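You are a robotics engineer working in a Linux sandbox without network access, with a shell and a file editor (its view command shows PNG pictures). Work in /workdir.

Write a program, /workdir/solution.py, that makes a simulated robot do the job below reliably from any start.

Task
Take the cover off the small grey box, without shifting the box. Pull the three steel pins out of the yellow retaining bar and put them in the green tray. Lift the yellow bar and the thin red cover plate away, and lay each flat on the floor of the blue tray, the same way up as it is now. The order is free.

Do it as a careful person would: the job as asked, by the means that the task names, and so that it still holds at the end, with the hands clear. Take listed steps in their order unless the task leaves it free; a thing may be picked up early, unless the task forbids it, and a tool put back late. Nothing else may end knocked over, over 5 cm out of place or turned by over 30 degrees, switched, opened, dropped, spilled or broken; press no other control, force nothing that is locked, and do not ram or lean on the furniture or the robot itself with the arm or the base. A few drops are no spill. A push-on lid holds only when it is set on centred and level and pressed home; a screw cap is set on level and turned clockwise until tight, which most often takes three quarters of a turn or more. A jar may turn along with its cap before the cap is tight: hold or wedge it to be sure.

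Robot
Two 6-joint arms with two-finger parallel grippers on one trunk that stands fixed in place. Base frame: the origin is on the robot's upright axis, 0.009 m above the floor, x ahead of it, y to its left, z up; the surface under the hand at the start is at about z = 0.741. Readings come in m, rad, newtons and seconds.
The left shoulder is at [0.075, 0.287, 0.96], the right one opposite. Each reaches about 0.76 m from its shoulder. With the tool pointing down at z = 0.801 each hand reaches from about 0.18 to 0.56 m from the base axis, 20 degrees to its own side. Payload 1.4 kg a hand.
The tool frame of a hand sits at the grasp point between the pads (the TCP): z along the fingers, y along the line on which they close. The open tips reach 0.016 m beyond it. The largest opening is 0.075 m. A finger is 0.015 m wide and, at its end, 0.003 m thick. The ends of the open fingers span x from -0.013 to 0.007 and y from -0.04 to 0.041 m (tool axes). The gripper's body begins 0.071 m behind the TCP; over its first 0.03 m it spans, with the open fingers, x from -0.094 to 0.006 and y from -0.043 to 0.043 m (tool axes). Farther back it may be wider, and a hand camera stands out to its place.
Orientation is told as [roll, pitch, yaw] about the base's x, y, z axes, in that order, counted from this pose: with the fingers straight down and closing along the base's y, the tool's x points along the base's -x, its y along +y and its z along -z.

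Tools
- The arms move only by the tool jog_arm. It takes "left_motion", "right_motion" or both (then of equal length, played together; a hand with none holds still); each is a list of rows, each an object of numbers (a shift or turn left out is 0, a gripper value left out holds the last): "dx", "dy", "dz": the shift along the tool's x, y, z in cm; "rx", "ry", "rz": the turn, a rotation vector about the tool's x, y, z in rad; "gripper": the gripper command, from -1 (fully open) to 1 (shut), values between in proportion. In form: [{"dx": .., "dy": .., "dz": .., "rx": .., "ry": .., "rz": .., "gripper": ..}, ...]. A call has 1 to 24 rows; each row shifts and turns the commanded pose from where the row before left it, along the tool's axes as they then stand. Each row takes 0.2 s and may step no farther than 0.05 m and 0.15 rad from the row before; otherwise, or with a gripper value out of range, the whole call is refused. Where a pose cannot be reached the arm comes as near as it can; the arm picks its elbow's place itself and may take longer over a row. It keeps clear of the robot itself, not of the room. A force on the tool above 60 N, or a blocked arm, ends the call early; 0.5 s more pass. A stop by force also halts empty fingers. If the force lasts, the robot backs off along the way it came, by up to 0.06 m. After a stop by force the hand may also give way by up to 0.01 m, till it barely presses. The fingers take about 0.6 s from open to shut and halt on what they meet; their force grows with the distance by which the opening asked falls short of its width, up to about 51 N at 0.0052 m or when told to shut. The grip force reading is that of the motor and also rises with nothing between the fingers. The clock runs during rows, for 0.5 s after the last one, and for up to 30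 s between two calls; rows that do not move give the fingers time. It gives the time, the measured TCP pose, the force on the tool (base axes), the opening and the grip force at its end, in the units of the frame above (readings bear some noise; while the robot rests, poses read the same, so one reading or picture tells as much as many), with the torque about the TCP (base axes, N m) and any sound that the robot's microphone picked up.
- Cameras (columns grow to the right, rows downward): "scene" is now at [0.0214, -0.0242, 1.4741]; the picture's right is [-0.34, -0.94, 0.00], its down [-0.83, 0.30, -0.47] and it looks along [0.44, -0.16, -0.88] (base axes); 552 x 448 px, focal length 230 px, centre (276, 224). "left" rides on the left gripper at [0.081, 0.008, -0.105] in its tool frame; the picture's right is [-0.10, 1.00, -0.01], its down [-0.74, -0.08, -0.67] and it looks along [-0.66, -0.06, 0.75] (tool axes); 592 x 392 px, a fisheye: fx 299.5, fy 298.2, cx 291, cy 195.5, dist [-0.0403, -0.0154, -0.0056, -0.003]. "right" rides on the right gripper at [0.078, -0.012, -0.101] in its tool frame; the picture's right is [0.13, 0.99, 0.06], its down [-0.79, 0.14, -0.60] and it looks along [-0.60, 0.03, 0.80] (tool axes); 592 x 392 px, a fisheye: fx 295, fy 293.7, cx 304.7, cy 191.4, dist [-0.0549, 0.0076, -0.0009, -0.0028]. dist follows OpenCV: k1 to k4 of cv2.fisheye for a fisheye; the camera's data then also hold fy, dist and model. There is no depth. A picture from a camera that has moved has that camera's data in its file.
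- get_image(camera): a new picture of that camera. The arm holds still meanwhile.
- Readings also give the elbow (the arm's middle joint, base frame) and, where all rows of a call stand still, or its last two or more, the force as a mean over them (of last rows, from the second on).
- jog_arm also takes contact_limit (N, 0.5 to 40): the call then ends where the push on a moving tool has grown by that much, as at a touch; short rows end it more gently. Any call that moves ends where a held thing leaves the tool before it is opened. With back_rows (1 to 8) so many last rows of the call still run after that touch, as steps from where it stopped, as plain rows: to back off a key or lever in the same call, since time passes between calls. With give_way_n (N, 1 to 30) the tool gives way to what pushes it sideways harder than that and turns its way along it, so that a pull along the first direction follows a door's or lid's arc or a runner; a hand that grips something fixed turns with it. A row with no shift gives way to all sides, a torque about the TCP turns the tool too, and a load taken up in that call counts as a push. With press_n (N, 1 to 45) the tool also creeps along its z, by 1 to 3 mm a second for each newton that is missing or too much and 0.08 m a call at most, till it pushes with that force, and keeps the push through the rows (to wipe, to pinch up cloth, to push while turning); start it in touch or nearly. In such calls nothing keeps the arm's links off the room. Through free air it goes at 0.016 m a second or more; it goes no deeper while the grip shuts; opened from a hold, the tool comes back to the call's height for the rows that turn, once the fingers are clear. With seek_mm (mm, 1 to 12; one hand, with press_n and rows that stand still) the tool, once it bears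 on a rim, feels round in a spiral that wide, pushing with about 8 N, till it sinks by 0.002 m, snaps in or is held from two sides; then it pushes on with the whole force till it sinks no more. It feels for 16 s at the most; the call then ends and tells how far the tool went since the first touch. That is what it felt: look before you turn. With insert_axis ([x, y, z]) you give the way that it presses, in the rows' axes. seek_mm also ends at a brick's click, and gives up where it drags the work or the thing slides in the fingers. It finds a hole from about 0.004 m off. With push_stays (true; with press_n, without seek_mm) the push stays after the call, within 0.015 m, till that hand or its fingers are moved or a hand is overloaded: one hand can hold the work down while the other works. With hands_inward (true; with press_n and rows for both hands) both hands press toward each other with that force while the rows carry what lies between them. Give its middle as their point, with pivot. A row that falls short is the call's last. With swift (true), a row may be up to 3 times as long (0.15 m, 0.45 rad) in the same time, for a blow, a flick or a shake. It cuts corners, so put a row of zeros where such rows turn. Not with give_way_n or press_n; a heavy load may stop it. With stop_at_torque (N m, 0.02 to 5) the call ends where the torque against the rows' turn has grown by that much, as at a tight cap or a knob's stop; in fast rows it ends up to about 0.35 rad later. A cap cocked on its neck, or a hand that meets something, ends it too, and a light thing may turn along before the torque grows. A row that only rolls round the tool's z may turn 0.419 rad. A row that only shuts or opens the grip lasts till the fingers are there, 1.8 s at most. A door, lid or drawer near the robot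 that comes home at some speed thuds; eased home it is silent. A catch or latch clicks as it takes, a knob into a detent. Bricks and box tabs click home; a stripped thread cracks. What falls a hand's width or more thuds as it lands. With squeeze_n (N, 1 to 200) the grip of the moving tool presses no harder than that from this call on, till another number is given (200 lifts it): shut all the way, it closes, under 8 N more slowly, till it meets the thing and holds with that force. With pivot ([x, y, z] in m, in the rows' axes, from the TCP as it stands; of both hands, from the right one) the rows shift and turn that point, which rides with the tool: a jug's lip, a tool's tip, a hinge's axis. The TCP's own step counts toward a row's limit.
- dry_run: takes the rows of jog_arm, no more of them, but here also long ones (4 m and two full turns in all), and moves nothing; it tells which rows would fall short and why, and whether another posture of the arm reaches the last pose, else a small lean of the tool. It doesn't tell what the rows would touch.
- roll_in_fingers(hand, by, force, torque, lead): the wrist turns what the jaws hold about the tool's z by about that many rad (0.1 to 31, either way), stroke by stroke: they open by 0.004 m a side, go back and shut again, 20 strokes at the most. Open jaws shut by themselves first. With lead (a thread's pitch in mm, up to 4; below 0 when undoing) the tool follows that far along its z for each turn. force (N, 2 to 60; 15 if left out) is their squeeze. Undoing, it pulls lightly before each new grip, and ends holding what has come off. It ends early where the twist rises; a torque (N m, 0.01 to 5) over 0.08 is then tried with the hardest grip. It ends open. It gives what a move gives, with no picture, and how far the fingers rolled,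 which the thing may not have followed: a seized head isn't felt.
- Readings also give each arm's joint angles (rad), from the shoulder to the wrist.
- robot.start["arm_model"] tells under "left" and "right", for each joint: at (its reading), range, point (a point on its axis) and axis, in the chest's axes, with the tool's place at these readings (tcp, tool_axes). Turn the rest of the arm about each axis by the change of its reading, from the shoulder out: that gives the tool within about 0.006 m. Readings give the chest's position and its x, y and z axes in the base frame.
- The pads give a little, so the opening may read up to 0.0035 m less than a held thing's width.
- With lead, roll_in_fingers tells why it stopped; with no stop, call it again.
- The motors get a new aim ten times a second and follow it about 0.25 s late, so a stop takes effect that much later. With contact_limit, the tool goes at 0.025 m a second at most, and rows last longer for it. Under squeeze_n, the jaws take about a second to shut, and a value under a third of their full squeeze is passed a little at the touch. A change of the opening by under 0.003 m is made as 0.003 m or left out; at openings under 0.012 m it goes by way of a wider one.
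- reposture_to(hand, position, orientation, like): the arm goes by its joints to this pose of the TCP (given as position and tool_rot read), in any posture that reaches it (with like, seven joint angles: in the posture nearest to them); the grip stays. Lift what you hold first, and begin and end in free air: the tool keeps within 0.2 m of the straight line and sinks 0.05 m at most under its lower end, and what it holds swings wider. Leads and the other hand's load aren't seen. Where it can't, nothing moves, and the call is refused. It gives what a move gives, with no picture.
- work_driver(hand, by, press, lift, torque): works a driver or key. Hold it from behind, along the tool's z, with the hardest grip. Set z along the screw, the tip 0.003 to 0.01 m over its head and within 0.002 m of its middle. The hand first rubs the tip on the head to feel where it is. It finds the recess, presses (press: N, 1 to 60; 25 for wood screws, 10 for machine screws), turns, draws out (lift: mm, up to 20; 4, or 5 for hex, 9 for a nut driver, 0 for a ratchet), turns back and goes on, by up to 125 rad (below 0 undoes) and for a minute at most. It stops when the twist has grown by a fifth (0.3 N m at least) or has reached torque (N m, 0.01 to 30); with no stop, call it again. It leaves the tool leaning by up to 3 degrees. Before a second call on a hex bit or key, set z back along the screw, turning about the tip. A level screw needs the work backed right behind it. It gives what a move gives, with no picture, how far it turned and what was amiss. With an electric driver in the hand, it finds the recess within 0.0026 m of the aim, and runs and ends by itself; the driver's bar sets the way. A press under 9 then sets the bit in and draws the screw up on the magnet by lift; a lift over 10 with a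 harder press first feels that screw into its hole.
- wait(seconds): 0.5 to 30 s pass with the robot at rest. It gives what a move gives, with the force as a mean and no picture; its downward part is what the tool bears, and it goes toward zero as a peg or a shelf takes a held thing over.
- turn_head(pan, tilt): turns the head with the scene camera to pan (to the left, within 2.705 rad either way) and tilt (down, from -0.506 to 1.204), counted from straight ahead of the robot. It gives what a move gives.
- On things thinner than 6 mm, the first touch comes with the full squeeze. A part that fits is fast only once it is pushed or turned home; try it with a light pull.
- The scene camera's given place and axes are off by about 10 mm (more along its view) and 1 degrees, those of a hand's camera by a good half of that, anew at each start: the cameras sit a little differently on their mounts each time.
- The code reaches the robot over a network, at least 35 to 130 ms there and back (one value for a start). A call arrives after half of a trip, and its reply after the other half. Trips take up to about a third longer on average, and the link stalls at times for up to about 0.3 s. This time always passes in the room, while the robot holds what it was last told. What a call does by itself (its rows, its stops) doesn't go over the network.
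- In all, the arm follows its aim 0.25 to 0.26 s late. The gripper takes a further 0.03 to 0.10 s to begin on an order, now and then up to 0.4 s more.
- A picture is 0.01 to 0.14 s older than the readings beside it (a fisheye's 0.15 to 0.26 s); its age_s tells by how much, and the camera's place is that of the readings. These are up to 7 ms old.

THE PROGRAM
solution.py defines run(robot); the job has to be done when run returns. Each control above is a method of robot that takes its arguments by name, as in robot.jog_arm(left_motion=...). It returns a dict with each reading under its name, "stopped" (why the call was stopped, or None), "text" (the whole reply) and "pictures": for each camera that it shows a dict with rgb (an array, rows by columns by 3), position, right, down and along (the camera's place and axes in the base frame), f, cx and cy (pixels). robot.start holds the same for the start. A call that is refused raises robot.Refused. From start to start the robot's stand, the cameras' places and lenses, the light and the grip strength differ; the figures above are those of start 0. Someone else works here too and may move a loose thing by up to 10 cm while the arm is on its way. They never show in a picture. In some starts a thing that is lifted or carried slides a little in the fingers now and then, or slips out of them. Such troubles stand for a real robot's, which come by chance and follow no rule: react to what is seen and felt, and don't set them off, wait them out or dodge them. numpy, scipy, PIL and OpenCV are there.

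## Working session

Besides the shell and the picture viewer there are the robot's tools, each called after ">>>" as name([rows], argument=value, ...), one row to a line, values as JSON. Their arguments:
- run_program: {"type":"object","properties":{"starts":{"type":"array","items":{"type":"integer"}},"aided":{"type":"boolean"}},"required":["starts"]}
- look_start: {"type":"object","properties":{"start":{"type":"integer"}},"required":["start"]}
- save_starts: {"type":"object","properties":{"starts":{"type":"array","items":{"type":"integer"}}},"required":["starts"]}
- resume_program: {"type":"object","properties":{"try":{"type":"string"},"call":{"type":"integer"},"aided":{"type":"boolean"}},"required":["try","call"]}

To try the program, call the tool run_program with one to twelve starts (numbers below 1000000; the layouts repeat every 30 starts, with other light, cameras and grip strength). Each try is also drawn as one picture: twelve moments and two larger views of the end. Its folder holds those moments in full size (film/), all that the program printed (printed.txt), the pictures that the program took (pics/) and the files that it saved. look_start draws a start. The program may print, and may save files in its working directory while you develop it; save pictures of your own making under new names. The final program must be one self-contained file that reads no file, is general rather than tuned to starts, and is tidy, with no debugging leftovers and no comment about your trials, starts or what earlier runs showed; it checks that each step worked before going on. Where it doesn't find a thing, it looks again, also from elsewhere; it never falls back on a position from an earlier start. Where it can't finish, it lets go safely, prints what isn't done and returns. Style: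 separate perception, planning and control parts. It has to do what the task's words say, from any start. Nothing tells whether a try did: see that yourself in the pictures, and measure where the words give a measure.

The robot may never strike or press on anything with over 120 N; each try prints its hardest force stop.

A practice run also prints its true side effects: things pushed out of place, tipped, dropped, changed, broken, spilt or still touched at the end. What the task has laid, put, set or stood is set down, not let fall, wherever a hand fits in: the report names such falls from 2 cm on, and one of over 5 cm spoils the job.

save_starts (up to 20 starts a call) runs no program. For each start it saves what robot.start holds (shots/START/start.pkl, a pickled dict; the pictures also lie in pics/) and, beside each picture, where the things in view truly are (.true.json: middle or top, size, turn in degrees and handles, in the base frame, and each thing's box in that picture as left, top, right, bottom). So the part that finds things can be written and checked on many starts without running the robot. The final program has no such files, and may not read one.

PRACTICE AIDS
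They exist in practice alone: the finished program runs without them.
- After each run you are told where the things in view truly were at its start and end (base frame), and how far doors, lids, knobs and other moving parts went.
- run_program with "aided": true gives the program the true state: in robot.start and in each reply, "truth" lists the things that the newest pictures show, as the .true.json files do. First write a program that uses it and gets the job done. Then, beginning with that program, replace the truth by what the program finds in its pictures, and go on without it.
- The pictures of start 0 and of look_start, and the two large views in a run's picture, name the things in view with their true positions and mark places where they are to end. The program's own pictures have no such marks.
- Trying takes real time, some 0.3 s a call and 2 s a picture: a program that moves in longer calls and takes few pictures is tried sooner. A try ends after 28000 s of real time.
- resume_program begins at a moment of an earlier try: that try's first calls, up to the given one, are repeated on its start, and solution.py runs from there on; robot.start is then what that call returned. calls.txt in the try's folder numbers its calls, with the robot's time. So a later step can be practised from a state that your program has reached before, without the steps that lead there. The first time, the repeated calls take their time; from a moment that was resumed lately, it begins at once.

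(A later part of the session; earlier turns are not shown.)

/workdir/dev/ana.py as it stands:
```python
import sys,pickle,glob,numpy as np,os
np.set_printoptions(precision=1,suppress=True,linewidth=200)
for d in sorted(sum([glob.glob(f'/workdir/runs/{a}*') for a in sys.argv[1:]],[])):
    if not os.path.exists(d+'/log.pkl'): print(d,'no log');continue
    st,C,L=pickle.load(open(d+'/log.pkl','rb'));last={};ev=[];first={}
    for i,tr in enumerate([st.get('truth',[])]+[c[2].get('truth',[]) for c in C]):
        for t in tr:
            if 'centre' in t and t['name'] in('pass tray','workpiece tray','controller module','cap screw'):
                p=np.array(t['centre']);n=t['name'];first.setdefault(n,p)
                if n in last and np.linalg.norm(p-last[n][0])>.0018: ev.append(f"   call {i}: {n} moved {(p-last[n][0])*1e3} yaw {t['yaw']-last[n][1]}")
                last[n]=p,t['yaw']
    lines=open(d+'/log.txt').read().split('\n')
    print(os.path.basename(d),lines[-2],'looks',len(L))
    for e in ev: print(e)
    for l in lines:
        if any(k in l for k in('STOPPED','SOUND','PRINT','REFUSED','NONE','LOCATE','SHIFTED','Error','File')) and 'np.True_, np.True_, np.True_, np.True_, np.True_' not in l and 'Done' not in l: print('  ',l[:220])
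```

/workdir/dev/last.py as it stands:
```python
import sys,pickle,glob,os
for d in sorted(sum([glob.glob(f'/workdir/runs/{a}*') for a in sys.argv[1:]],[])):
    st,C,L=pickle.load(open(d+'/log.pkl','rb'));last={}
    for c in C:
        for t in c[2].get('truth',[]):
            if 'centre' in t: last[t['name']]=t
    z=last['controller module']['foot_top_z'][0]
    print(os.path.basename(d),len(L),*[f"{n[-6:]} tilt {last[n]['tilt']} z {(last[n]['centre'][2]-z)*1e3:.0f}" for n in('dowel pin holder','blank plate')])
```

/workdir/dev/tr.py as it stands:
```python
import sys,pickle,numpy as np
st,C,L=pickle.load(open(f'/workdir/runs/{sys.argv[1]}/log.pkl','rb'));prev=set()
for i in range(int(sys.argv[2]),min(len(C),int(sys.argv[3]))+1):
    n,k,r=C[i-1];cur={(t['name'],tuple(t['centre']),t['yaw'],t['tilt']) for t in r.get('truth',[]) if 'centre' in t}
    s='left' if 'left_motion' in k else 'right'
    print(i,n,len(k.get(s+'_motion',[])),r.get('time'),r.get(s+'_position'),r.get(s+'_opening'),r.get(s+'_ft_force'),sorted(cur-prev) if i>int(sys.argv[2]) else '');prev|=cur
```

```bash
cd /workdir && python3 dev/ana.py 015; python3 dev/last.py 015; cut -c1-250 runs/015_start0/log.txt
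```

```text
015_start0 [234 t385] cpu 25.651808079 looks 63
   [129 t209] STOPPED stopped in row 6 (right hand): the held thing left the tool; the commanded pose is now the measured one
   [130 t210] PRINT Trouble: stopped in row 6 (right hand): the held thing left the tool; the commanded pose is now the measured one
   [143 t233] LOCATE yellow bar [436.2 -37.3  72.4] yaw 46 tilt 0 sure 3.1 cpu 1.5 [([0.434, -0.038, 0.813], -134.0, 0)]
   [152 t253] LOCATE yellow bar [435.9 -37.4  72.4] yaw 46 tilt 0 sure 3.3 cpu 1.5 [([0.434, -0.038, 0.813], -134.0, 0)]
015_start16 [193 t307] cpu 13.992759724 looks 52
015_start4 [189 t297] cpu 14.013693174 looks 51
015_start6 [199 t329] cpu 21.248267835 looks 54
   [163 t260] STOPPED stopped in row 6 (right hand): the held thing left the tool; the commanded pose is now the measured one
   [164 t261] PRINT Trouble: stopped in row 6 (right hand): the held thing left the tool; the commanded pose is now the measured one
   [179 t287] LOCATE red plate [ 582.5 -215.6    6.3] yaw -140 tilt 0 sure 3.9 cpu 2.1 [([0.582, -0.217, 0.753], -139.0, 0)]
   [189 t307] LOCATE red plate [ 582.6 -215.7    6.3] yaw -139 tilt 0 sure 4.0 cpu 2.1 [([0.582, -0.217, 0.753], -139.0, 0)]
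015_start0 63 holder tilt 0 z 12  plate tilt 0 z 6
015_start16 52 holder tilt 0 z 12  plate tilt 0 z 6
015_start4 51 holder tilt 0 z 12  plate tilt 0 z 6
015_start6 54 holder tilt 0 z 12  plate tilt 0 z 6
[8 t14] look 2 ['work', 'step', 'survey']  | gre:1.00/34 blu:1.00/38 gre:1.00/16 red:1.00/8 yel:0.84/25 pin1:0.80/10 pin2:0.88/8 pin3:0.70/10
[11 t22] look 3 ['calibrate', 'look_at', 'look']  | gre:1.00/106 blu:0.99/114 gre:0.90/99 red:1.00/48 yel:1.00/112 pin1:0.76/42 pin2:0.75/32 pin3:0.79/39
[14 t27] look 4 ['calibrate', 'look_at', 'look']  | gre:- blu:0.99/166 gre:0.74/66 red:1.00/40 yel:1.00/89 pin1:0.79/14 pin2:0.91/47 pin3:0.90/60
[17 t32] look 5 ['calibrate', 'look_at', 'look']  | gre:1.00/86 blu:0.99/125 gre:0.96/76 red:1.00/35 yel:1.00/123 pin1:0.93/55 pin2:0.89/44 pin3:0.87/52
[17 t32] plan_pick pin 1 right cost 0.71 w 10/30 lean 0/0 head 141/141 grip [-0.  -1.9 17. ] spot [-32.    0.    9.5] yaw 0 tilt 0 q3 1.53/1.51 cpu 0.2
[22 t42] look 6 ['pick', 'approach', 'look']  | gre:1.00/111 blu:1.00/14 gre:0.94/82 red:1.00/38 yel:1.00/124 pin1:0.86/58 pin2:0.94/50 pin3:0.91/55
[25 t46] look 7 ['pick', 'approach', 'look']  | gre:1.00/95 blu:1.00/21 gre:0.84/90 red:1.00/41 yel:1.00/121 pin1:0.88/66 pin2:0.94/52 pin3:0.90/61
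[30 t52] look 8 ['pick', 'approach', 'look']  | gre:0.99/93 blu:0.97/36 gre:0.86/92 red:1.00/41 yel:1.00/123 pin1:0.82/66 pin2:0.98/52 pin3:0.92/61
[31 t55] shut [(0.009, 20.9)]
[32 t55] look 9 ['take', 'pick', 'look']  | gre:1.00/60 blu:0.97/36 gre:0.86/92 red:1.00/41 yel:1.00/116 pin1:1.00/4 pin2:0.98/52 pin3:0.87/61
[35 t59] look 10 ['take', 'pick', 'look']  | gre:1.00/63 blu:1.00/30 gre:0.94/82 red:1.00/38 yel:1.00/122 pin1:0.62/21 pin2:0.98/49 pin3:0.91/55
[35 t59] plan_place pin 1 right cost 0.28 w 10/10 lean 0/0 head 141/141 grip [-1.1 -2.3 17.9] spot [-24.    0.    9.5] yaw 0 tilt 0 q3 1.48/1.46 cpu 0.0
[38 t66] look 11 ['step', 'place', 'look'] MISSING pin 1 | gre:1.00/187 blu:- gre:- red:- yel:- pin1:0.29/21 pin2:- pin3:-
[41 t70] look 12 ['step', 'place', 'look']  | gre:1.00/197 blu:- gre:- red:- yel:- pin1:0.67/21 pin2:- pin3:-
[44 t74] look 13 ['step', 'place', 'look']  | gre:1.00/198 blu:- gre:- red:- yel:- pin1:0.95/19 pin2:- pin3:-
[49 t81] look 14 ['step', 'place', 'look']  | gre:0.99/172 blu:- gre:- red:- yel:- pin1:0.81/83 pin2:- pin3:-
[49 t81] plan_pick pin 2 right cost 1.32 w 10/30 lean 20/20 head 36/36 grip [-2.4  0.7 18.4] spot [32.  -8.   9.5] yaw 0 tilt 0 q3 0.96/1.39 cpu 0.2
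[55 t93] look 15 ['pick', 'approach', 'look']  | gre:1.00/83 blu:1.00/109 gre:0.94/86 red:1.00/59 yel:1.00/77 pin1:- pin2:0.98/60 pin3:0.84/74
[59 t99] look 16 ['pick', 'approach', 'look']  | gre:1.00/87 blu:1.00/114 gre:1.00/69 red:0.99/79 yel:0.99/84 pin1:- pin2:0.98/66 pin3:0.92/92
[60 t102] shut [(0.009, 20.2)]
[61 t102] look 17 ['take', 'pick', 'look']  | gre:1.00/87 blu:1.00/114 gre:0.99/69 red:1.00/78 yel:0.91/79 pin1:- pin2:0.86/7 pin3:0.92/92
[65 t107] look 18 ['take', 'pick', 'look']  | gre:1.00/83 blu:1.00/110 gre:1.00/60 red:1.00/55 yel:1.00/80 pin1:- pin2:0.85/41 pin3:0.89/79
[65 t107] plan_place pin 2 right cost 0.44 w 10/10 lean 20/20 head 36/36 grip [-3.6  1.3 17.7] spot [32.  -8.   9.5] yaw 0 tilt 0 q3 0.90/1.39 cpu 0.0
[68 t114] look 19 ['step', 'place', 'look']  | gre:1.00/139 blu:0.94/36 gre:0.82/114 red:0.95/42 yel:0.99/119 pin1:0.58/106 pin2:1.00/41 pin3:0.77/53
[74 t122] look 20 ['step', 'place', 'look']  | gre:0.99/135 blu:- gre:0.80/124 red:0.98/46 yel:0.94/101 pin1:0.59/132 pin2:0.67/42 pin3:0.94/53
[77 t125] look 21 ['step', 'place', 'look']  | gre:0.99/136 blu:- gre:0.84/121 red:0.96/48 yel:0.97/99 pin1:0.61/136 pin2:0.50/42 pin3:0.83/53
[82 t132] look 22 ['step', 'place', 'look']  | gre:1.00/153 blu:0.97/35 gre:0.82/117 red:1.00/42 yel:0.99/92 pin1:0.65/110 pin2:0.88/89 pin3:0.92/53
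[82 t132] plan_pick pin 3 right cost 1.40 w 10/30 lean 0/0 head 141/141 grip [-0.  -1.9 17. ] spot [ 8.  24.   9.5] yaw 0 tilt 0 q3 1.13/1.19 cpu 0.2
[87 t144] look 23 ['pick', 'approach', 'look']  | gre:1.00/65 blu:0.96/28 gre:0.97/95 red:1.00/39 yel:1.00/149 pin1:0.80/46 pin2:- pin3:0.89/55
[92 t151] look 24 ['pick', 'approach', 'look']  | gre:0.98/49 blu:0.97/30 gre:0.96/108 red:1.00/44 yel:1.00/141 pin1:0.69/51 pin2:- pin3:0.86/66
[93 t154] shut [(0.009, 33.3)]
[94 t154] look 25 ['take', 'pick', 'look']  | gre:1.00/71 blu:1.00/30 gre:0.93/107 red:1.00/44 yel:1.00/148 pin1:- pin2:- pin3:1.00/4
[97 t158] look 26 ['take', 'pick', 'look']  | gre:1.00/76 blu:1.00/29 gre:0.95/98 red:1.00/40 yel:1.00/145 pin1:- pin2:- pin3:1.00/20
[97 t158] plan_place pin 3 right cost 0.93 w 10/10 lean 0/1 head 141/141 grip [-0.  -1.5 17.6] spot [ 8.  24.   9.5] yaw 0 tilt 0 q3 1.09/1.20 cpu 0.0
[100 t164] look 27 ['step', 'place', 'look']  | gre:1.00/202 blu:- gre:- red:- yel:- pin1:0.62/86 pin2:0.70/89 pin3:1.00/20
[103 t168] look 28 ['step', 'place', 'look']  | gre:1.00/214 blu:- gre:- red:- yel:- pin1:0.63/98 pin2:0.72/104 pin3:0.53/19
[106 t172] look 29 ['step', 'place', 'look']  | gre:1.00/214 blu:- gre:- red:- yel:- pin1:0.56/103 pin2:0.80/110 pin3:0.55/20
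[111 t179] look 30 ['step', 'place', 'look']  | gre:1.00/198 blu:- gre:- red:- yel:- pin1:0.63/86 pin2:0.76/89 pin3:0.93/83
[111 t179] plan_pick yellow bar right cost 3.63 w 25/45 lean 20/20 head 51/11 grip [-2.5  0.  13.4] spot [0. 0. 5.] yaw -40 tilt 0 q3 1.43/1.00 cpu 1.2
[115 t190] look 31 ['pick', 'approach', 'look']  | gre:1.00/131 blu:0.98/118 gre:0.87/162 red:1.00/80 yel:0.99/164 pin1:0.86/63 pin2:0.72/57 pin3:0.92/50
[118 t194] look 32 ['pick', 'approach', 'look']  | gre:1.00/124 blu:0.98/121 gre:0.85/151 red:1.00/88 yel:0.96/168 pin1:0.79/66 pin2:0.73/60 pin3:0.86/49
[123 t200] look 33 ['pick', 'approach', 'look']  | gre:1.00/124 blu:0.99/121 gre:0.79/135 red:1.00/72 yel:0.99/168 pin1:0.80/69 pin2:0.72/60 pin3:0.82/50
[124 t202] shut [(0.0244, 25.1)]
[125 t202] look 34 ['take', 'pick', 'look']  | gre:1.00/124 blu:0.99/121 gre:0.79/124 red:1.00/44 yel:0.99/103 pin1:0.84/69 pin2:0.72/60 pin3:0.84/50
[128 t206] look 35 ['take', 'pick', 'look']  | gre:1.00/126 blu:0.99/123 gre:0.80/125 red:1.00/26 yel:0.98/103 pin1:0.77/66 pin2:0.65/60 pin3:0.90/49
[128 t206] plan_place yellow bar right cost 2.91 w 25/25 lean 20/20 head 51/6 grip [-1.7  0.2 13.3] spot [-6.  0.  5.] yaw -45 tilt 0 q3 1.43/1.05 cpu 0.8
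[129 t209] STOPPED stopped in row 6 (right hand): the held thing left the tool; the commanded pose is now the measured one
[130 t210] PRINT Trouble: stopped in row 6 (right hand): the held thing left the tool; the commanded pose is now the measured one
[137 t221] look 36 ['search', 'look_at', 'look'] MISSING grey box | gre:1.00/80 blu:0.99/134 gre:0.34/87 red:0.66/74 pin1:- pin2:0.80/46 pin3:-
[140 t227] look 37 ['search', 'look_at', 'look']  | gre:1.00/95 blu:0.99/96 gre:0.79/119 red:0.61/84 pin1:0.81/57 pin2:0.78/49 pin3:0.59/46
[143 t233] look 38 ['search', 'look_at', 'look'] MISSING red plate | gre:1.00/149 blu:0.97/80 gre:0.59/92 red:0.33/73 pin1:0.52/69 pin2:0.50/60 pin3:0.48/63
[143 t233] LOCATE yellow bar [436.2 -37.3  72.4] yaw 46 tilt 0 sure 3.1 cpu 1.5 [([0.434, -0.038, 0.813], -134.0, 0)]
[146 t242] look 39 ['search', 'look_at', 'look']  | gre:1.00/89 blu:1.00/105 gre:0.42/109 red:0.68/88 pin1:0.62/48 pin2:0.89/37 pin3:-
[149 t248] look 40 ['search', 'look_at', 'look']  | gre:1.00/127 blu:0.99/114 gre:0.75/137 red:0.64/86 pin1:0.87/54 pin2:0.90/49 pin3:0.69/49
[152 t253] look 41 ['search', 'look_at', 'look']  | gre:1.00/91 blu:1.00/125 gre:0.66/121 red:0.42/88 pin1:- pin2:0.52/60 pin3:-
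[152 t253] LOCATE yellow bar [435.9 -37.4  72.4] yaw 46 tilt 0 sure 3.3 cpu 1.5 [([0.434, -0.038, 0.813], -134.0, 0)]
[152 t253] plan_pick yellow bar right cost 3.60 w 25/45 lean 20/20 head 46/11 grip [-2.5  0.  13.4] spot [0. 0. 5.] yaw -40 tilt 0 q3 1.59/1.00 cpu 1.3
[156 t264] look 42 ['pick', 'approach', 'look']  | gre:1.00/140 blu:0.99/158 gre:0.79/128 red:1.00/73 yel:0.96/164 pin1:0.75/61 pin2:0.74/54 pin3:0.80/40
[160 t269] look 43 ['pick', 'approach', 'look']  | gre:1.00/128 blu:0.99/155 gre:0.88/112 red:1.00/66 yel:0.98/168 pin1:0.80/66 pin2:0.71/58 pin3:0.77/43
[163 t272] look 44 ['pick', 'approach', 'look']  | gre:1.00/129 blu:0.99/157 gre:0.83/111 red:1.00/69 yel:0.99/168 pin1:0.82/66 pin2:0.79/58 pin3:0.86/42
[164 t275] shut [(0.0244, 25.1)]
[165 t275] look 45 ['take', 'pick', 'look']  | gre:1.00/129 blu:0.99/158 gre:0.76/66 red:1.00/12 yel:1.00/102 pin1:0.71/66 pin2:0.76/58 pin3:0.76/42
[168 t278] look 46 ['take', 'pick', 'look']  | gre:1.00/131 blu:0.99/156 gre:0.81/68 red:1.00/20 yel:0.99/103 pin1:0.84/64 pin2:0.58/57 pin3:0.79/43
[168 t278] plan_place yellow bar right cost 2.84 w 25/25 lean 20/20 head 46/11 grip [-1.9  0.2 13.8] spot [0. 0. 5.] yaw -40 tilt 0 q3 1.56/0.98 cpu 0.9
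[173 t291] look 47 ['step', 'place', 'look']  | gre:- blu:1.00/141 gre:0.55/51 red:- yel:1.00/105 pin1:- pin2:- pin3:-
[178 t298] look 48 ['step', 'place', 'look']  | gre:- blu:0.98/149 gre:0.55/44 red:- yel:1.00/105 pin1:- pin2:- pin3:-
[181 t301] look 49 ['step', 'place', 'look']  | gre:- blu:1.00/151 gre:0.51/39 red:- yel:0.99/105 pin1:- pin2:- pin3:-
[186 t309] look 50 ['step', 'place', 'look']  | gre:- blu:1.00/167 gre:0.57/60 red:- yel:1.00/164 pin1:- pin2:- pin3:-
[186 t309] plan_pick red plate right cost 3.96 w 40/60 lean 20/20 head 51/36 grip [-1.4  0.  16.4] spot [-36. -36.  -1.] yaw -15 tilt 0 q3 1.43/1.07 cpu 0.1
[190 t316] look 51 ['pick', 'approach', 'look']  | gre:1.00/125 blu:0.99/120 gre:0.77/204 red:1.00/124 yel:1.00/134 pin1:0.86/66 pin2:0.70/60 pin3:0.90/51
[193 t320] look 52 ['pick', 'approach', 'look']  | gre:1.00/124 blu:0.99/118 gre:0.73/180 red:1.00/136 yel:1.00/140 pin1:0.81/69 pin2:0.65/63 pin3:0.80/51
[198 t326] look 53 ['pick', 'approach', 'look']  | gre:1.00/124 blu:1.00/120 gre:0.69/182 red:1.00/136 yel:1.00/140 pin1:0.75/69 pin2:0.60/63 pin3:0.78/51
[199 t329] shut [(0.0391, 13.0)]
[200 t329] look 54 ['take', 'pick', 'look']  | gre:1.00/124 blu:0.98/121 gre:0.73/152 red:1.00/83 yel:1.00/140 pin1:0.87/69 pin2:0.67/63 pin3:0.78/51
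[203 t332] look 55 ['take', 'pick', 'look']  | gre:1.00/124 blu:0.99/121 gre:0.71/148 red:0.99/83 yel:1.00/138 pin1:0.75/69 pin2:0.72/60 pin3:0.85/52
[203 t332] plan_place red plate right cost 3.19 w 40/40 lean 20/20 head 51/36 grip [-2.1  0.1 17.2] spot [-36. -36.  -1.] yaw -15 tilt 0 q3 1.42/1.08 cpu 0.0
[207 t343] look 56 ['step', 'place', 'look']  | gre:- blu:0.99/176 gre:0.89/72 red:1.00/84 yel:0.99/116 pin1:- pin2:- pin3:-
[212 t349] look 57 ['step', 'place', 'look']  | gre:- blu:0.99/168 gre:0.97/69 red:1.00/84 yel:1.00/118 pin1:- pin2:- pin3:-
[215 t353] look 58 ['step', 'place', 'look']  | gre:- blu:0.98/169 gre:0.88/67 red:1.00/76 yel:0.99/121 pin1:- pin2:- pin3:-
[221 t361] look 59 ['step', 'place', 'look']  | gre:- blu:1.00/199 gre:0.82/77 red:1.00/109 yel:1.00/148 pin1:- pin2:- pin3:-
[224 t365] look 60 ['confirm', 'look_at', 'look']  | gre:- blu:1.00/194 gre:0.66/105 red:1.00/82 yel:1.00/138 pin1:- pin2:- pin3:-
[228 t372] look 61 ['confirm', 'look_at', 'look']  | gre:0.99/169 blu:1.00/66 gre:0.69/142 red:- yel:1.00/48 pin1:0.71/69 pin2:0.50/60 pin3:0.59/63
[231 t378] look 62 ['confirm', 'look_at', 'look']  | gre:1.00/181 blu:- gre:1.00/75 red:- yel:- pin1:0.80/69 pin2:0.62/63 pin3:0.83/63
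[234 t385] PRINT Done: the pins are in the green tray, and the bar and the plate lie flat in the blue tray.
[234 t385] cpu 25.651808079
```

View /workdir/runs/015_start6/film.png

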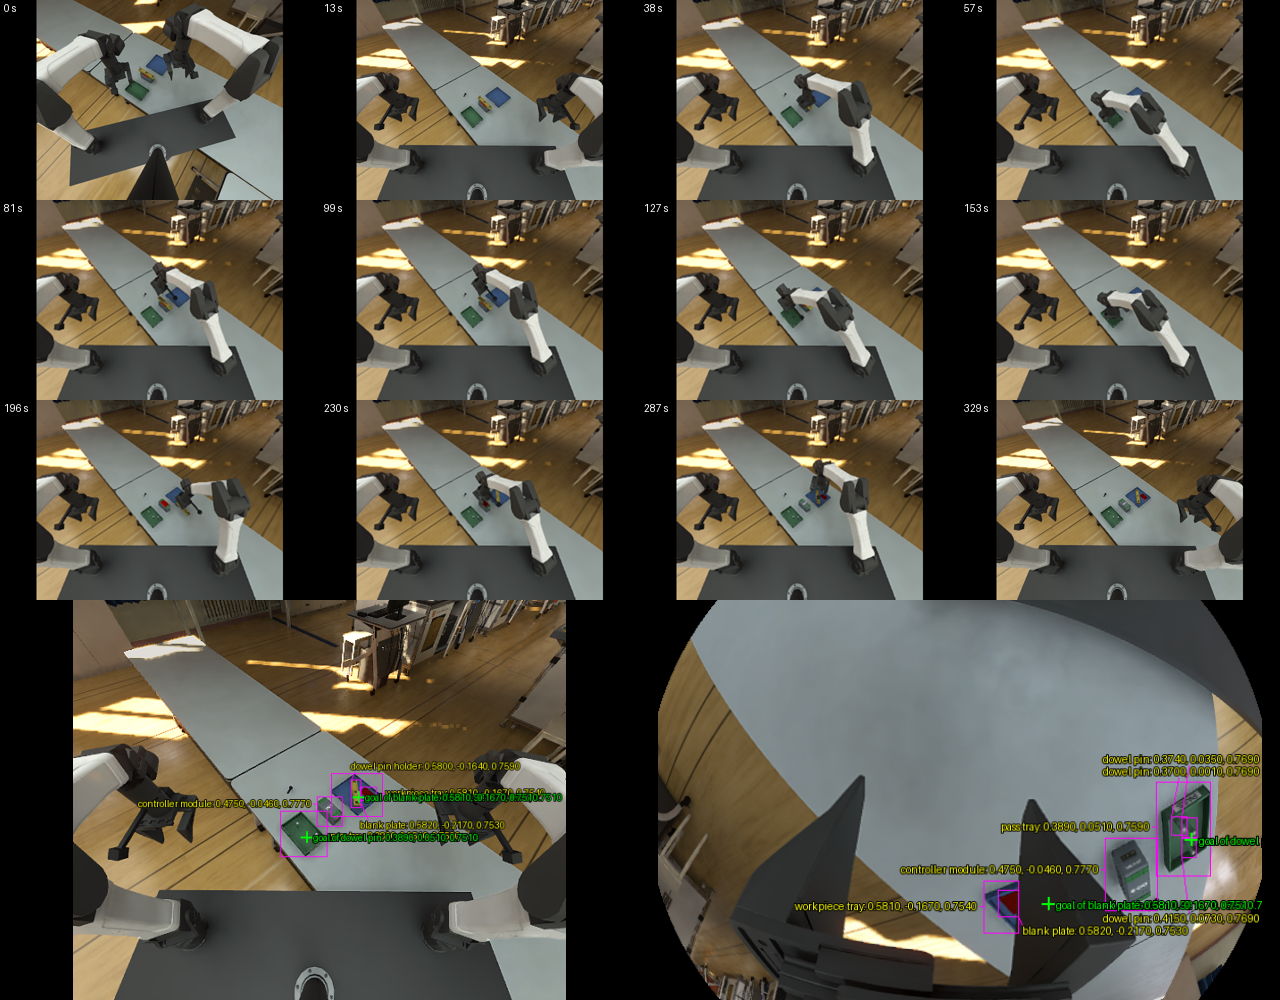

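```bash
cd /workdir && python3 dev/tr.py 015_start6 156 172; cut -c1-250 runs/015_start6/log.txt | tail -25
```

```text
156 get_image 0 None None None None 
157 jog_arm 24 250.9 [0.4963, -0.189, 0.8019] 0.0391 [-8.4, -1.2, 0.5] [('blank plate', (0.497, -0.191, 0.782), -139.0, 1)]
158 jog_arm 13 254.1 [0.577, -0.2141, 0.7939] 0.0391 [-3.0, -0.3, -0.8] [('blank plate', (0.577, -0.215, 0.773), -138.0, 1)]
159 wait 0 255.2 [0.5771, -0.2138, 0.794] 0.0391 [1.5, -0.7, -0.5] []
160 get_image 0 None None None None []
161 jog_arm 6 257.3 [0.5771, -0.2164, 0.797] 0.0391 [-6.4, -1.4, -0.9] [('blank plate', (0.577, -0.219, 0.776), -139.0, 0)]
162 wait 0 258.4 [0.5772, -0.2163, 0.7971] 0.0391 [-4.4, -0.7, 0.2] []
163 jog_arm 9 260.5 [0.5792, -0.2161, 0.7794] 0.0214 [5.4, 1.7, -1.4] [('blank plate', (0.582, -0.217, 0.753), -139.0, 0)]
164 reposture_to 0 261.3 [0.5789, -0.2154, 0.7789] 0.0077 [-1.7, -0.1, 0.4] []
165 jog_arm 2 262.5 [0.579, -0.2158, 0.779] 0.0158 [0.1, -0.3, -0.4] []
166 jog_arm 12 265.5 [0.5808, -0.215, 0.8127] 0.0158 [8.8, 1.3, 0.2] []
167 wait 0 266.6 [0.5808, -0.2153, 0.8125] 0.0158 [5.0, 0.3, -0.4] []
168 jog_arm 2 268.1 [0.5795, -0.2154, 0.8134] 0.0749 [1.1, 0.0, 0.0] []
169 jog_arm 17 272.1 [0.5794, -0.2154, 0.8759] 0.0749 [-2.3, -0.9, -0.9] []
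170 wait 0 273.2 [0.5794, -0.2156, 0.8759] 0.0749 [-1.7, 0.2, -0.6] []
171 jog_arm 11 276.1 [0.546, -0.2099, 0.8758] 0.0749 [-8.1, -2.4, -1.0] []
172 wait 0 277.1 [0.546, -0.2102, 0.876] 0.0749 [-3.6, -1.0, -0.5] []
[132 t212] look 38 ['step', 'place', 'look']  | gre:- blu:1.00/150 gre:0.45/83 red:- yel:0.99/108 pin1:- pin2:- pin3:-
[137 t218] look 39 ['step', 'place', 'look'] MISSING grey box | gre:- blu:1.00/166 gre:0.40/93 red:1.00/24 yel:1.00/164 pin1:- pin2:- pin3:-
[137 t218] plan_pick red plate right cost 3.19 w 40/60 lean 15/15 head 41/41 grip [-0.5  0.  16.3] spot [-36. -36.  -1.] yaw 0 tilt 0 q3 1.24/1.00 cpu 0.1
[141 t226] look 40 ['pick', 'approach', 'look']  | gre:0.99/152 blu:0.99/119 gre:0.82/214 red:1.00/134 yel:1.00/140 pin1:0.90/60 pin2:0.88/60 pin3:0.84/75
[144 t230] look 41 ['pick', 'approach', 'look']  | gre:0.99/147 blu:0.99/117 gre:0.78/186 red:1.00/142 yel:1.00/146 pin1:0.97/60 pin2:0.75/63 pin3:0.81/74
[151 t239] look 42 ['pick', 'approach', 'look']  | gre:0.99/143 blu:0.99/118 gre:0.74/190 red:1.00/144 yel:1.00/146 pin1:0.95/60 pin2:0.86/63 pin3:0.77/77
[152 t242] shut [(0.0391, 12.7)]
[153 t242] look 43 ['take', 'pick', 'look']  | gre:0.99/155 blu:0.98/118 gre:0.77/173 red:1.00/88 yel:1.00/146 pin1:0.90/60 pin2:0.89/63 pin3:0.83/76
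[156 t245] look 44 ['take', 'pick', 'look']  | gre:0.99/154 blu:0.99/119 gre:0.78/151 red:1.00/92 yel:1.00/142 pin1:0.90/58 pin2:0.90/60 pin3:0.78/77
[156 t245] plan_place red plate right cost 2.41 w 40/40 lean 15/16 head 41/41 grip [-1.6  0.2 17.6] spot [-36. -36.  -1.] yaw 0 tilt 0 q3 1.24/1.04 cpu 0.1
[160 t255] look 45 ['step', 'place', 'look']  | gre:1.00/16 blu:1.00/151 gre:0.95/140 red:0.99/93 yel:0.99/115 pin1:1.00/1 pin2:0.91/11 pin3:-
[163 t260] STOPPED stopped in row 6 (right hand): the held thing left the tool; the commanded pose is now the measured one
[164 t261] PRINT Trouble: stopped in row 6 (right hand): the held thing left the tool; the commanded pose is now the measured one
[173 t277] look 46 ['search', 'look_at', 'look']  | gre:0.98/65 blu:1.00/201 gre:0.94/72 yel:1.00/127 pin1:0.94/34 pin2:0.88/34 pin3:0.84/25
[176 t282] look 47 ['search', 'look_at', 'look']  | gre:1.00/55 blu:1.00/197 gre:0.84/154 yel:1.00/138 pin1:- pin2:0.81/43 pin3:-
[179 t287] look 48 ['search', 'look_at', 'look']  | gre:1.00/6 blu:0.99/173 gre:0.76/119 yel:1.00/138 pin1:- pin2:- pin3:-
[179 t287] LOCATE red plate [ 582.5 -215.6    6.3] yaw -140 tilt 0 sure 3.9 cpu 2.1 [([0.582, -0.217, 0.753], -139.0, 0)]
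[182 t296] look 49 ['search', 'look_at', 'look']  | gre:0.97/71 blu:1.00/180 gre:0.93/87 yel:1.00/134 pin1:0.97/34 pin2:0.78/32 pin3:0.88/24
[185 t301] look 50 ['search', 'look_at', 'look']  | gre:1.00/11 blu:1.00/206 gre:0.90/117 yel:1.00/142 pin1:- pin2:- pin3:-
[189 t307] look 51 ['search', 'look_at', 'look']  | gre:- blu:1.00/172 gre:0.63/43 yel:1.00/152 pin1:- pin2:- pin3:-
[189 t307] LOCATE red plate [ 582.6 -215.7    6.3] yaw -139 tilt 0 sure 4.0 cpu 2.1 [([0.582, -0.217, 0.753], -139.0, 0)]
[192 t315] look 52 ['confirm', 'look_at', 'look']  | gre:1.00/43 blu:1.00/208 gre:0.81/162 red:1.00/84 yel:1.00/146 pin1:- pin2:0.83/24 pin3:-
[196 t322] look 53 ['confirm', 'look_at', 'look']  | gre:1.00/164 blu:1.00/60 gre:0.99/148 red:- yel:1.00/44 pin1:0.57/69 pin2:0.85/60 pin3:0.69/71
[199 t329] PRINT Done: the pins are in the green tray, and the bar and the plate lie flat in the blue tray.
[199 t329] cpu 21.248267835
```

>>> run_program(starts=[1,15,23,2,10,12,24,26,27,28,29,20], aided=true)

```text
start 1: the program ran to its end; ended at 331 s after 218 calls; force stops 0; side effects: none; picture: runs/016_start1/film.png
truly, at the start (base frame, m): dowel pin middle [0.515, 0.025, 0.827], turned -93.0 degrees; pass tray top [0.383, -0.024, 0.745], turned -3.0 degrees; dowel pin middle [0.513, -0.031, 0.827], turned -93.0 degrees; dowel pin middle [0.51, -0.087, 0.827], turned -93.0 degrees; dowel pin holder middle [0.513, -0.031, 0.813], turned -93.0 degrees; workpiece tray top [0.672, -0.039, 0.745], turned -93.0 degrees; blank plate middle [0.513, -0.031, 0.803], turned -93.0 degrees; controller module middle [0.513, -0.031, 0.771], turned -3.0 degrees; pass tray middle [0.383, -0.024, 0.754], turned -3.0 degrees; cap screw middle [0.468, 0.123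, 0.748], turned -124.0 degrees
truly, at the end (base frame, m): dowel pin middle [0.384, 0.007, 0.763], turned -93.0 degrees; pass tray top [0.383, -0.024, 0.745], turned -3.0 degrees; dowel pin middle [0.359, -0.015, 0.763], turned -92.0 degrees; dowel pin middle [0.383, -0.049, 0.763], turned -89.0 degrees; dowel pin holder middle [0.671, -0.045, 0.753], turned -138.0 degrees; workpiece tray top [0.671, -0.039, 0.745], turned -93.0 degrees; blank plate middle [0.642, -0.01, 0.747], turned -123.0 degrees; controller module middle [0.513, -0.031, 0.771], turned -3.0 degrees; cap screw middle [0.468, 0.123, 0.748], turned -124.0 degrees; pass tray middle [0.383, -0.024, 0.754], turned -3.0 degrees
Done: the pins are in the green tray, and the bar and the plate lie flat in the blue tray.

start 15: the program ran to its end; ended at 381 s after 231 calls; force stops 0; side effects: none; picture: runs/016_start15/film.png
truly, at the start (base frame, m): dowel pin middle [0.514, 0.025, 0.839], turned -95.0 degrees; pass tray top [0.379, -0.02, 0.757], turned -5.0 degrees; dowel pin middle [0.509, -0.031, 0.839], turned -95.0 degrees; dowel pin middle [0.504, -0.087, 0.839], turned -95.0 degrees; dowel pin holder middle [0.509, -0.031, 0.825], turned -95.0 degrees; workpiece tray top [0.668, -0.044, 0.757], turned -95.0 degrees; blank plate middle [0.509, -0.031, 0.815], turned -95.0 degrees; controller module middle [0.509, -0.031, 0.783], turned -5.0 degrees; pass tray middle [0.379, -0.02, 0.766], turned -5.0 degrees; cap screw middle [0.466, 0.157, 0.76], turned -56.0 degrees; workpiece tray middle [0.668, -0.044, 0.76], turned -95.0 degrees
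truly, at the end (base frame, m): dowel pin middle [0.384, 0.014, 0.775], turned -98.0 degrees; pass tray top [0.379, -0.02, 0.757], turned -5.0 degrees; dowel pin middle [0.356, -0.009, 0.775], turned -94.0 degrees; dowel pin middle [0.377, -0.043, 0.775], turned -93.0 degrees; dowel pin holder middle [0.669, -0.048, 0.765], turned -139.0 degrees; workpiece tray top [0.668, -0.044, 0.757], turned -95.0 degrees; blank plate middle [0.639, -0.007, 0.759], turned -124.0 degrees; controller module middle [0.509, -0.031, 0.783], turned -5.0 degrees; cap screw middle [0.466, 0.157, 0.76], turned -56.0 degrees; pass tray middle [0.379, -0.02, 0.766], turned -5.0 degrees
Trouble: the yellow bar does not show where it was
Done: the pins are in the green tray, and the bar and the plate lie flat in the blue tray.

start 23: the program ran to its end; ended at 312 s after 202 calls; force stops 0; side effects: none; picture: runs/016_start23/film.png
truly, at the start (base frame, m): dowel pin middle [0.521, 0.037, 0.836], turned -95.0 degrees; pass tray top [0.387, -0.008, 0.754], turned -5.0 degrees; dowel pin middle [0.512, -0.075, 0.836], turned -95.0 degrees; dowel pin holder middle [0.516, -0.019, 0.822], turned -95.0 degrees; workpiece tray top [0.676, -0.032, 0.754], turned -95.0 degrees; blank plate middle [0.516, -0.019, 0.812], turned -95.0 degrees; controller module middle [0.516, -0.019, 0.78], turned -5.0 degrees; pass tray middle [0.387, -0.008, 0.762], turned -5.0 degrees; cap screw middle [0.441, 0.225, 0.757], turned -138.0 degrees; workpiece tray middle [0.676, -0.032, 0.757], turned -95.0 degrees
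truly, at the end (base frame, m): dowel pin middle [0.389, 0.023, 0.772], turned -94.0 degrees; pass tray top [0.387, -0.008, 0.754], turned -5.0 degrees; dowel pin middle [0.358, -0.054, 0.772], turned -94.0 degrees; dowel pin middle [0.386, -0.031, 0.772], turned -94.0 degrees; dowel pin holder middle [0.676, -0.036, 0.762], turned -139.0 degrees; workpiece tray top [0.676, -0.032, 0.754], turned -95.0 degrees; blank plate middle [0.648, -0.003, 0.756], turned -139.0 degrees; controller module middle [0.516, -0.019, 0.78], turned -5.0 degrees; cap screw middle [0.441, 0.225, 0.757], turned -138.0 degrees; pass tray middle [0.387, -0.008, 0.762], turned -5.0 degrees
Done: the pins are in the green tray, and the bar and the plate lie flat in the blue tray.

start 2: the program ran to its end; ended at 295 s after 191 calls; force stops 0; side effects: none; picture: runs/016_start2/film.png
truly, at the start (base frame, m): dowel pin middle [0.559, 0.078, 0.837], turned -131.0 degrees; pass tray top [0.424, 0.12, 0.755], turned -41.0 degrees; dowel pin middle [0.486, -0.007, 0.837], turned -131.0 degrees; dowel pin holder middle [0.523, 0.035, 0.823], turned -131.0 degrees; workpiece tray top [0.644, -0.069, 0.755], turned -131.0 degrees; blank plate middle [0.523, 0.035, 0.813], turned -131.0 degrees; controller module middle [0.523, 0.035, 0.781], turned -41.0 degrees; pass tray middle [0.424, 0.12, 0.763], turned -41.0 degrees; workpiece tray middle [0.644, -0.069, 0.758], turned -131.0 degrees
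truly, at the end (base frame, m): dowel pin middle [0.447, 0.146, 0.773], turned -131.0 degrees; pass tray top [0.424, 0.12, 0.755], turned -41.0 degrees; dowel pin middle [0.376, 0.1, 0.773], turned -131.0 degrees; dowel pin middle [0.409, 0.101, 0.773], turned -131.0 degrees; dowel pin holder middle [0.64, -0.073, 0.763], turned -176.0 degrees; workpiece tray top [0.644, -0.069, 0.755], turned -131.0 degrees; blank plate middle [0.642, -0.02, 0.757], turned -131.0 degrees; controller module middle [0.523, 0.035, 0.781], turned -41.0 degrees; pass tray middle [0.424, 0.12, 0.763], turned -41.0 degrees; cap screw middle [0.648, 0.291, 0.758], turned -88.0 degrees
Done: the pins are in the green tray, and the bar and the plate lie flat in the blue tray.

start 10: the program ran to its end; ended at 318 s after 206 calls; force stops 0; side effects: none; picture: runs/016_start10/film.png
truly, at the start (base frame, m): dowel pin middle [0.563, 0.058, 0.845], turned -133.0 degrees; pass tray top [0.43, 0.107, 0.763], turned -43.0 degrees; dowel pin holder middle [0.525, 0.018, 0.831], turned -133.0 degrees; workpiece tray top [0.641, -0.092, 0.763], turned -133.0 degrees; blank plate middle [0.525, 0.018, 0.821], turned -133.0 degrees; controller module middle [0.525, 0.018, 0.789], turned -43.0 degrees; pass tray middle [0.43, 0.107, 0.771], turned -43.0 degrees; cap screw middle [0.563, 0.199, 0.766], turned -154.0 degrees; workpiece tray middle [0.641, -0.092, 0.766], turned -133.0 degrees
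truly, at the end (base frame, m): dowel pin middle [0.453, 0.128, 0.781], turned -133.0 degrees; pass tray top [0.43, 0.107, 0.763], turned -43.0 degrees; dowel pin middle [0.381, 0.087, 0.781], turned -134.0 degrees; dowel pin middle [0.417, 0.089, 0.781], turned -133.0 degrees; dowel pin holder middle [0.642, -0.098, 0.771], turned -178.0 degrees; workpiece tray top [0.641, -0.092, 0.763], turned -133.0 degrees; blank plate middle [0.642, -0.044, 0.765], turned -133.0 degrees; controller module middle [0.525, 0.018, 0.789], turned -43.0 degrees; pass tray middle [0.43, 0.107, 0.771], turned -43.0 degrees; cap screw middle [0.563, 0.199, 0.766], turned -154.0 degrees
Done: the pins are in the green tray, and the bar and the plate lie flat in the blue tray.

start 12: the program ran to its end; ended at 298 s after 187 calls; force stops 0; side effects: none; picture: runs/016_start12/film.png
truly, at the start (base frame, m): dowel pin middle [0.553, 0.032, 0.837], turned -137.0 degrees; pass tray top [0.423, 0.089, 0.755], turned -47.0 degrees; dowel pin middle [0.512, -0.006, 0.837], turned -137.0 degrees; dowel pin middle [0.471, -0.044, 0.837], turned -137.0 degrees; dowel pin holder middle [0.512, -0.006, 0.823], turned -137.0 degrees; workpiece tray top [0.621, -0.123, 0.755], turned -137.0 degrees; blank plate middle [0.512, -0.006, 0.813], turned -137.0 degrees; controller module middle [0.512, -0.006, 0.781], turned -47.0 degrees; pass tray middle [0.423, 0.089, 0.763], turned -47.0 degrees; workpiece tray middle [0.621, -0.123, 0.758], turned -137.0 degrees
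truly, at the end (base frame, m): dowel pin middle [0.44, 0.106, 0.773], turned -137.0 degrees; pass tray top [0.423, 0.089, 0.755], turned -47.0 degrees; dowel pin middle [0.372, 0.075, 0.773], turned -107.0 degrees; dowel pin middle [0.404, 0.07, 0.773], turned -137.0 degrees; dowel pin holder middle [0.618, -0.127, 0.763], turned 178.0 degrees; workpiece tray top [0.621, -0.123, 0.755], turned -137.0 degrees; blank plate middle [0.622, -0.074, 0.757], turned -137.0 degrees; controller module middle [0.512, -0.006, 0.781], turned -47.0 degrees; pass tray middle [0.423, 0.089, 0.763], turned -47.0 degrees
Done: the pins are in the green tray, and the bar and the plate lie flat in the blue tray.

start 24: the program ran to its end; ended at 308 s after 197 calls; force stops 0; side effects: none; picture: runs/016_start24/film.png
truly, at the start (base frame, m): dowel pin middle [0.518, 0.073, 0.84], turned -129.0 degrees; pass tray top [0.381, 0.111, 0.758], turned -39.0 degrees; dowel pin middle [0.483, 0.03, 0.84], turned -129.0 degrees; dowel pin middle [0.448, -0.014, 0.84], turned -129.0 degrees; dowel pin holder middle [0.483, 0.03, 0.826], turned -129.0 degrees; workpiece tray top [0.608, -0.07, 0.758], turned -129.0 degrees; blank plate middle [0.483, 0.03, 0.816], turned -129.0 degrees; controller module middle [0.483, 0.03, 0.784], turned -39.0 degrees; pass tray middle [0.381, 0.111, 0.767], turned -39.0 degrees; workpiece tray middle [0.608, -0.07, 0.761], turned -129.0 degrees; cap screw middle [0.528, 0.255, 0.762], turned -87.0 degrees
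truly, at the end (base frame, m): dowel pin middle [0.398, 0.13, 0.776], turned -129.0 degrees; pass tray top [0.381, 0.111, 0.758], turned -39.0 degrees; dowel pin middle [0.4, 0.097, 0.776], turned -129.0 degrees; dowel pin middle [0.362, 0.089, 0.776], turned -129.0 degrees; dowel pin holder middle [0.605, -0.073, 0.766], turned -173.0 degrees; workpiece tray top [0.608, -0.07, 0.758], turned -129.0 degrees; blank plate middle [0.614, -0.121, 0.76], turned -144.0 degrees; controller module middle [0.483, 0.03, 0.784], turned -39.0 degrees; cap screw middle [0.528, 0.255, 0.762], turned -87.0 degrees; pass tray middle [0.381, 0.111, 0.767], turned -39.0 degrees
Done: the pins are in the green tray, and the bar and the plate lie flat in the blue tray.

start 26: the program ran to its end; ended at 289 s after 188 calls; force stops 0; side effects: none; picture: runs/016_start26/film.png
truly, at the start (base frame, m): dowel pin middle [0.547, 0.037, 0.845], turned -135.0 degrees; pass tray top [0.416, 0.09, 0.763], turned -45.0 degrees; dowel pin middle [0.507, -0.002, 0.845], turned -135.0 degrees; dowel pin middle [0.468, -0.042, 0.845], turned -135.0 degrees; dowel pin holder middle [0.507, -0.002, 0.831], turned -135.0 degrees; workpiece tray top [0.62, -0.116, 0.763], turned -135.0 degrees; blank plate middle [0.507, -0.002, 0.821], turned -135.0 degrees; controller module middle [0.507, -0.002, 0.789], turned -45.0 degrees; pass tray middle [0.416, 0.09, 0.772], turned -45.0 degrees; cap screw middle [0.561, 0.241, 0.766], turned -104.0 degrees; workpiece tray middle [0.62, -0.116, 0.766], turned -135.0 degrees
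truly, at the end (base frame, m): dowel pin middle [0.432, 0.119, 0.781], turned -135.0 degrees; pass tray top [0.416, 0.09, 0.763], turned -45.0 degrees; dowel pin middle [0.434, 0.084, 0.781], turned -135.0 degrees; dowel pin middle [0.4, 0.074, 0.781], turned -134.0 degrees; dowel pin holder middle [0.618, -0.119, 0.771], turned 180.0 degrees; workpiece tray top [0.62, -0.116, 0.763], turned -135.0 degrees; blank plate middle [0.62, -0.068, 0.765], turned -135.0 degrees; controller module middle [0.507, -0.002, 0.789], turned -45.0 degrees; pass tray middle [0.416, 0.09, 0.772], turned -45.0 degrees; cap screw middle [0.561, 0.241, 0.766], turned -104.0 degrees
Done: the pins are in the green tray, and the bar and the plate lie flat in the blue tray.

start 27: the program ran to its end; ended at 322 s after 205 calls; force stops 0; side effects: none; picture: runs/016_start27/film.png
truly, at the start (base frame, m): dowel pin middle [0.555, 0.027, 0.835], turned -136.0 degrees; pass tray top [0.425, 0.083, 0.753], turned -46.0 degrees; dowel pin middle [0.474, -0.05, 0.835], turned -136.0 degrees; dowel pin holder middle [0.515, -0.012, 0.821], turned -136.0 degrees; workpiece tray top [0.625, -0.127, 0.753], turned -136.0 degrees; blank plate middle [0.515, -0.012, 0.811], turned -136.0 degrees; controller module middle [0.515, -0.012, 0.779], turned -46.0 degrees; pass tray middle [0.425, 0.083, 0.762], turned -46.0 degrees; cap screw middle [0.579, 0.156, 0.756], turned -88.0 degrees; workpiece tray middle [0.625, -0.127, 0.756], turned -136.0 degrees
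truly, at the end (base frame, m): dowel pin middle [0.445, 0.1, 0.771], turned -137.0 degrees; pass tray top [0.425, 0.083, 0.753], turned -46.0 degrees; dowel pin middle [0.408, 0.034, 0.771], turned -137.0 degrees; dowel pin middle [0.396, 0.067, 0.771], turned -136.0 degrees; dowel pin holder middle [0.623, -0.131, 0.761], turned 180.0 degrees; workpiece tray top [0.625, -0.127, 0.753], turned -136.0 degrees; blank plate middle [0.628, -0.077, 0.755], turned -136.0 degrees; controller module middle [0.515, -0.012, 0.779], turned -46.0 degrees; pass tray middle [0.425, 0.083, 0.762], turned -46.0 degrees; cap screw middle [0.579, 0.156, 0.756], turned -88.0 degrees
Trouble: the fingers have no good hold on the red plate
Done: the pins are in the green tray, and the bar and the plate lie flat in the blue tray.

start 28: the program ran to its end; ended at 329 s after 209 calls; force stops 0; side effects: none; picture: runs/016_start28/film.png
truly, at the start (base frame, m): dowel pin middle [0.537, 0.01, 0.832], turned -136.0 degrees; pass tray top [0.406, 0.065, 0.75], turned -46.0 degrees; dowel pin middle [0.456, -0.068, 0.832], turned -136.0 degrees; dowel pin holder middle [0.496, -0.029, 0.818], turned -136.0 degrees; workpiece tray top [0.607, -0.144, 0.75], turned -136.0 degrees; blank plate middle [0.496, -0.029, 0.808], turned -136.0 degrees; controller module middle [0.496, -0.029, 0.776], turned -46.0 degrees; pass tray middle [0.406, 0.065, 0.759], turned -46.0 degrees; workpiece tray middle [0.607, -0.144, 0.753], turned -136.0 degrees
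truly, at the end (base frame, m): dowel pin middle [0.433, 0.085, 0.768], turned -136.0 degrees; pass tray top [0.406, 0.065, 0.75], turned -46.0 degrees; dowel pin middle [0.424, 0.046, 0.768], turned -138.0 degrees; dowel pin middle [0.39, 0.05, 0.768], turned -135.0 degrees; dowel pin holder middle [0.608, -0.14, 0.758], turned -174.0 degrees; workpiece tray top [0.607, -0.144, 0.75], turned -136.0 degrees; blank plate middle [0.605, -0.196, 0.752], turned -136.0 degrees; controller module middle [0.496, -0.029, 0.776], turned -46.0 degrees; pass tray middle [0.406, 0.065, 0.759], turned -46.0 degrees; cap screw middle [0.621, 0.211, 0.753], turned -83.0 degrees
Done: the pins are in the green tray, and the bar and the plate lie flat in the blue tray.

start 29: the program ran to its end; ended at 1547 s after 1371 calls; force stops 3, the hardest at 67 N; side effects: cabinet plcunit was pushed out of place; pass tray was pushed out of place; picture: runs/016_start29/film.png
truly, at the start (base frame, m): dowel pin middle [0.557, 0.031, 0.834], turned -135.0 degrees; pass tray top [0.425, 0.084, 0.752], turned -45.0 degrees; dowel pin middle [0.517, -0.008, 0.834], turned -135.0 degrees; dowel pin middle [0.477, -0.048, 0.834], turned -135.0 degrees; dowel pin holder middle [0.517, -0.008, 0.82], turned -135.0 degrees; workpiece tray top [0.629, -0.122, 0.752], turned -135.0 degrees; blank plate middle [0.517, -0.008, 0.81], turned -135.0 degrees; controller module middle [0.517, -0.008, 0.778], turned -45.0 degrees; pass tray middle [0.425, 0.084, 0.761], turned -45.0 degrees; workpiece tray middle [0.629, -0.122, 0.755], turned -135.0 degrees; cap screw middle [0.58, 0.148, 0.755], turned -119.0 degrees
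truly, at the end (base frame, m): dowel pin middle [0.533, -0.096, 0.753], turned 116.0 degrees; pass tray top [0.479, 0.079, 0.752], turned -31.0 degrees; dowel pin middle [0.49, -0.102, 0.753], turned 168.0 degrees; dowel pin holder middle [0.531, -0.067, 0.77], turned 113.0 degrees; workpiece tray top [0.629, -0.123, 0.752], turned -135.0 degrees; blank plate middle [0.555, 0.032, 0.81], turned -135.0 degrees; controller module middle [0.555, 0.032, 0.778], turned -44.0 degrees; pass tray middle [0.479, 0.079, 0.761], turned -31.0 degrees; cap screw middle [0.58, 0.148, 0.755], turned -119.0 degrees
arm was blocked; the commanded pose is now the measured one
Trouble: stopped in row 2 (right hand): the arm was blocked; the commanded pose is now the measured one
Trouble: stopped in row 3 (right hand): the arm was blocked; the commanded pose is now the measured one
Trouble: stopped in row 4 (right hand): the arm was blocked (forearm on something outside); the commanded pose is now the measured one
Trouble: stopped in row 2 (right hand): the arm was blocked (forearm on something outside); the commanded pose is now the measured one
Trouble: stopped in row 14 (right hand): the force on the tool passed its limit at 67 N (the readings are from after the stop); the commanded pose is now the measured one
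Trouble: the pin 2 does not show where it was
Trouble: not found: pin 2
Trouble: not found: pin 2
Trouble: the pin 3 does not show where it was
Trouble: not found: pin 3
Trouble: stopped in row 5 (right hand): the arm was blocked; the commanded pose is now the measured one
Trouble: stopped in row 8 (right hand): the force on the tool passed its limit at 60 N (the readings are from after the stop); the commanded pose is now the measured one
Trouble: stopped in row 3 (right hand): the arm was blocked (forearm on something outside); the commanded pose is now the measured one
Trouble: stopped in row 7 (right hand): the arm was blocked (forearm on something outside); the commanded pose is now the measured one
Trouble: the yellow bar does not show where it was
Trouble: stopped in row 5 (right hand): the arm was blocked; the commanded pose is now the measured one
Trouble: the yellow bar does not show where it was
Trouble: stopped in row 8 (right hand): the arm was blocked (forearm on something outside); the commanded pose is now the measured one
Trouble: the yellow bar does not show where it was
Trouble: stopped in row 3 (right hand): the arm was blocked; the commanded pose is now the measured one
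Trouble: stopped in row 4 (right hand): the arm was blocked; the commanded pose is now the measured one
Trouble: stopped in row 6 (right hand): the arm was blocked (forearm on something outside); the commanded pose is now the measured one
Not done: the pin 1 was not seen lying properly in the green tray.
Not done: the pin 2 was not seen lying properly in the green tray.
Not done: the pin 3 was not seen lying properly in the green tray.
Not done: the yellow bar was not seen lying properly in the blue tray.
Not done: the red plate was not seen lying properly in the blue tray.

start 20: the program ran to its end; ended at 381 s after 247 calls; force stops 0; side effects: none; picture: runs/016_start20/film.png
truly, at the start (base frame, m): pass tray top [0.422, 0.12, 0.759], turned -48.0 degrees; dowel pin middle [0.469, -0.014, 0.841], turned -138.0 degrees; dowel pin holder middle [0.51, 0.024, 0.827], turned -138.0 degrees; workpiece tray top [0.618, -0.094, 0.759], turned -138.0 degrees; blank plate middle [0.51, 0.024, 0.817], turned -138.0 degrees; controller module middle [0.51, 0.024, 0.785], turned -48.0 degrees; pass tray middle [0.422, 0.12, 0.767], turned -48.0 degrees; workpiece tray middle [0.618, -0.094, 0.762], turned -138.0 degrees; cap screw middle [0.642, 0.287, 0.762], turned -123.0 degrees
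truly, at the end (base frame, m): dowel pin middle [0.446, 0.141, 0.777], turned -138.0 degrees; pass tray top [0.422, 0.12, 0.759], turned -48.0 degrees; dowel pin middle [0.401, 0.07, 0.777], turned -107.0 degrees; dowel pin middle [0.405, 0.104, 0.777], turned -137.0 degrees; dowel pin holder middle [0.615, -0.098, 0.767], turned 178.0 degrees; workpiece tray top [0.618, -0.094, 0.759], turned -138.0 degrees; blank plate middle [0.62, -0.045, 0.761], turned -137.0 degrees; controller module middle [0.51, 0.024, 0.785], turned -47.0 degrees; pass tray middle [0.422, 0.12, 0.767], turned -48.0 degrees; cap screw middle [0.642, 0.287, 0.762], turned -123.0 degrees
Trouble: the fingers have no good hold on the red plate
Trouble: the fingers have no good hold on the red plate
Done: the pins are in the green tray, and the bar and the plate lie flat in the blue tray.
```

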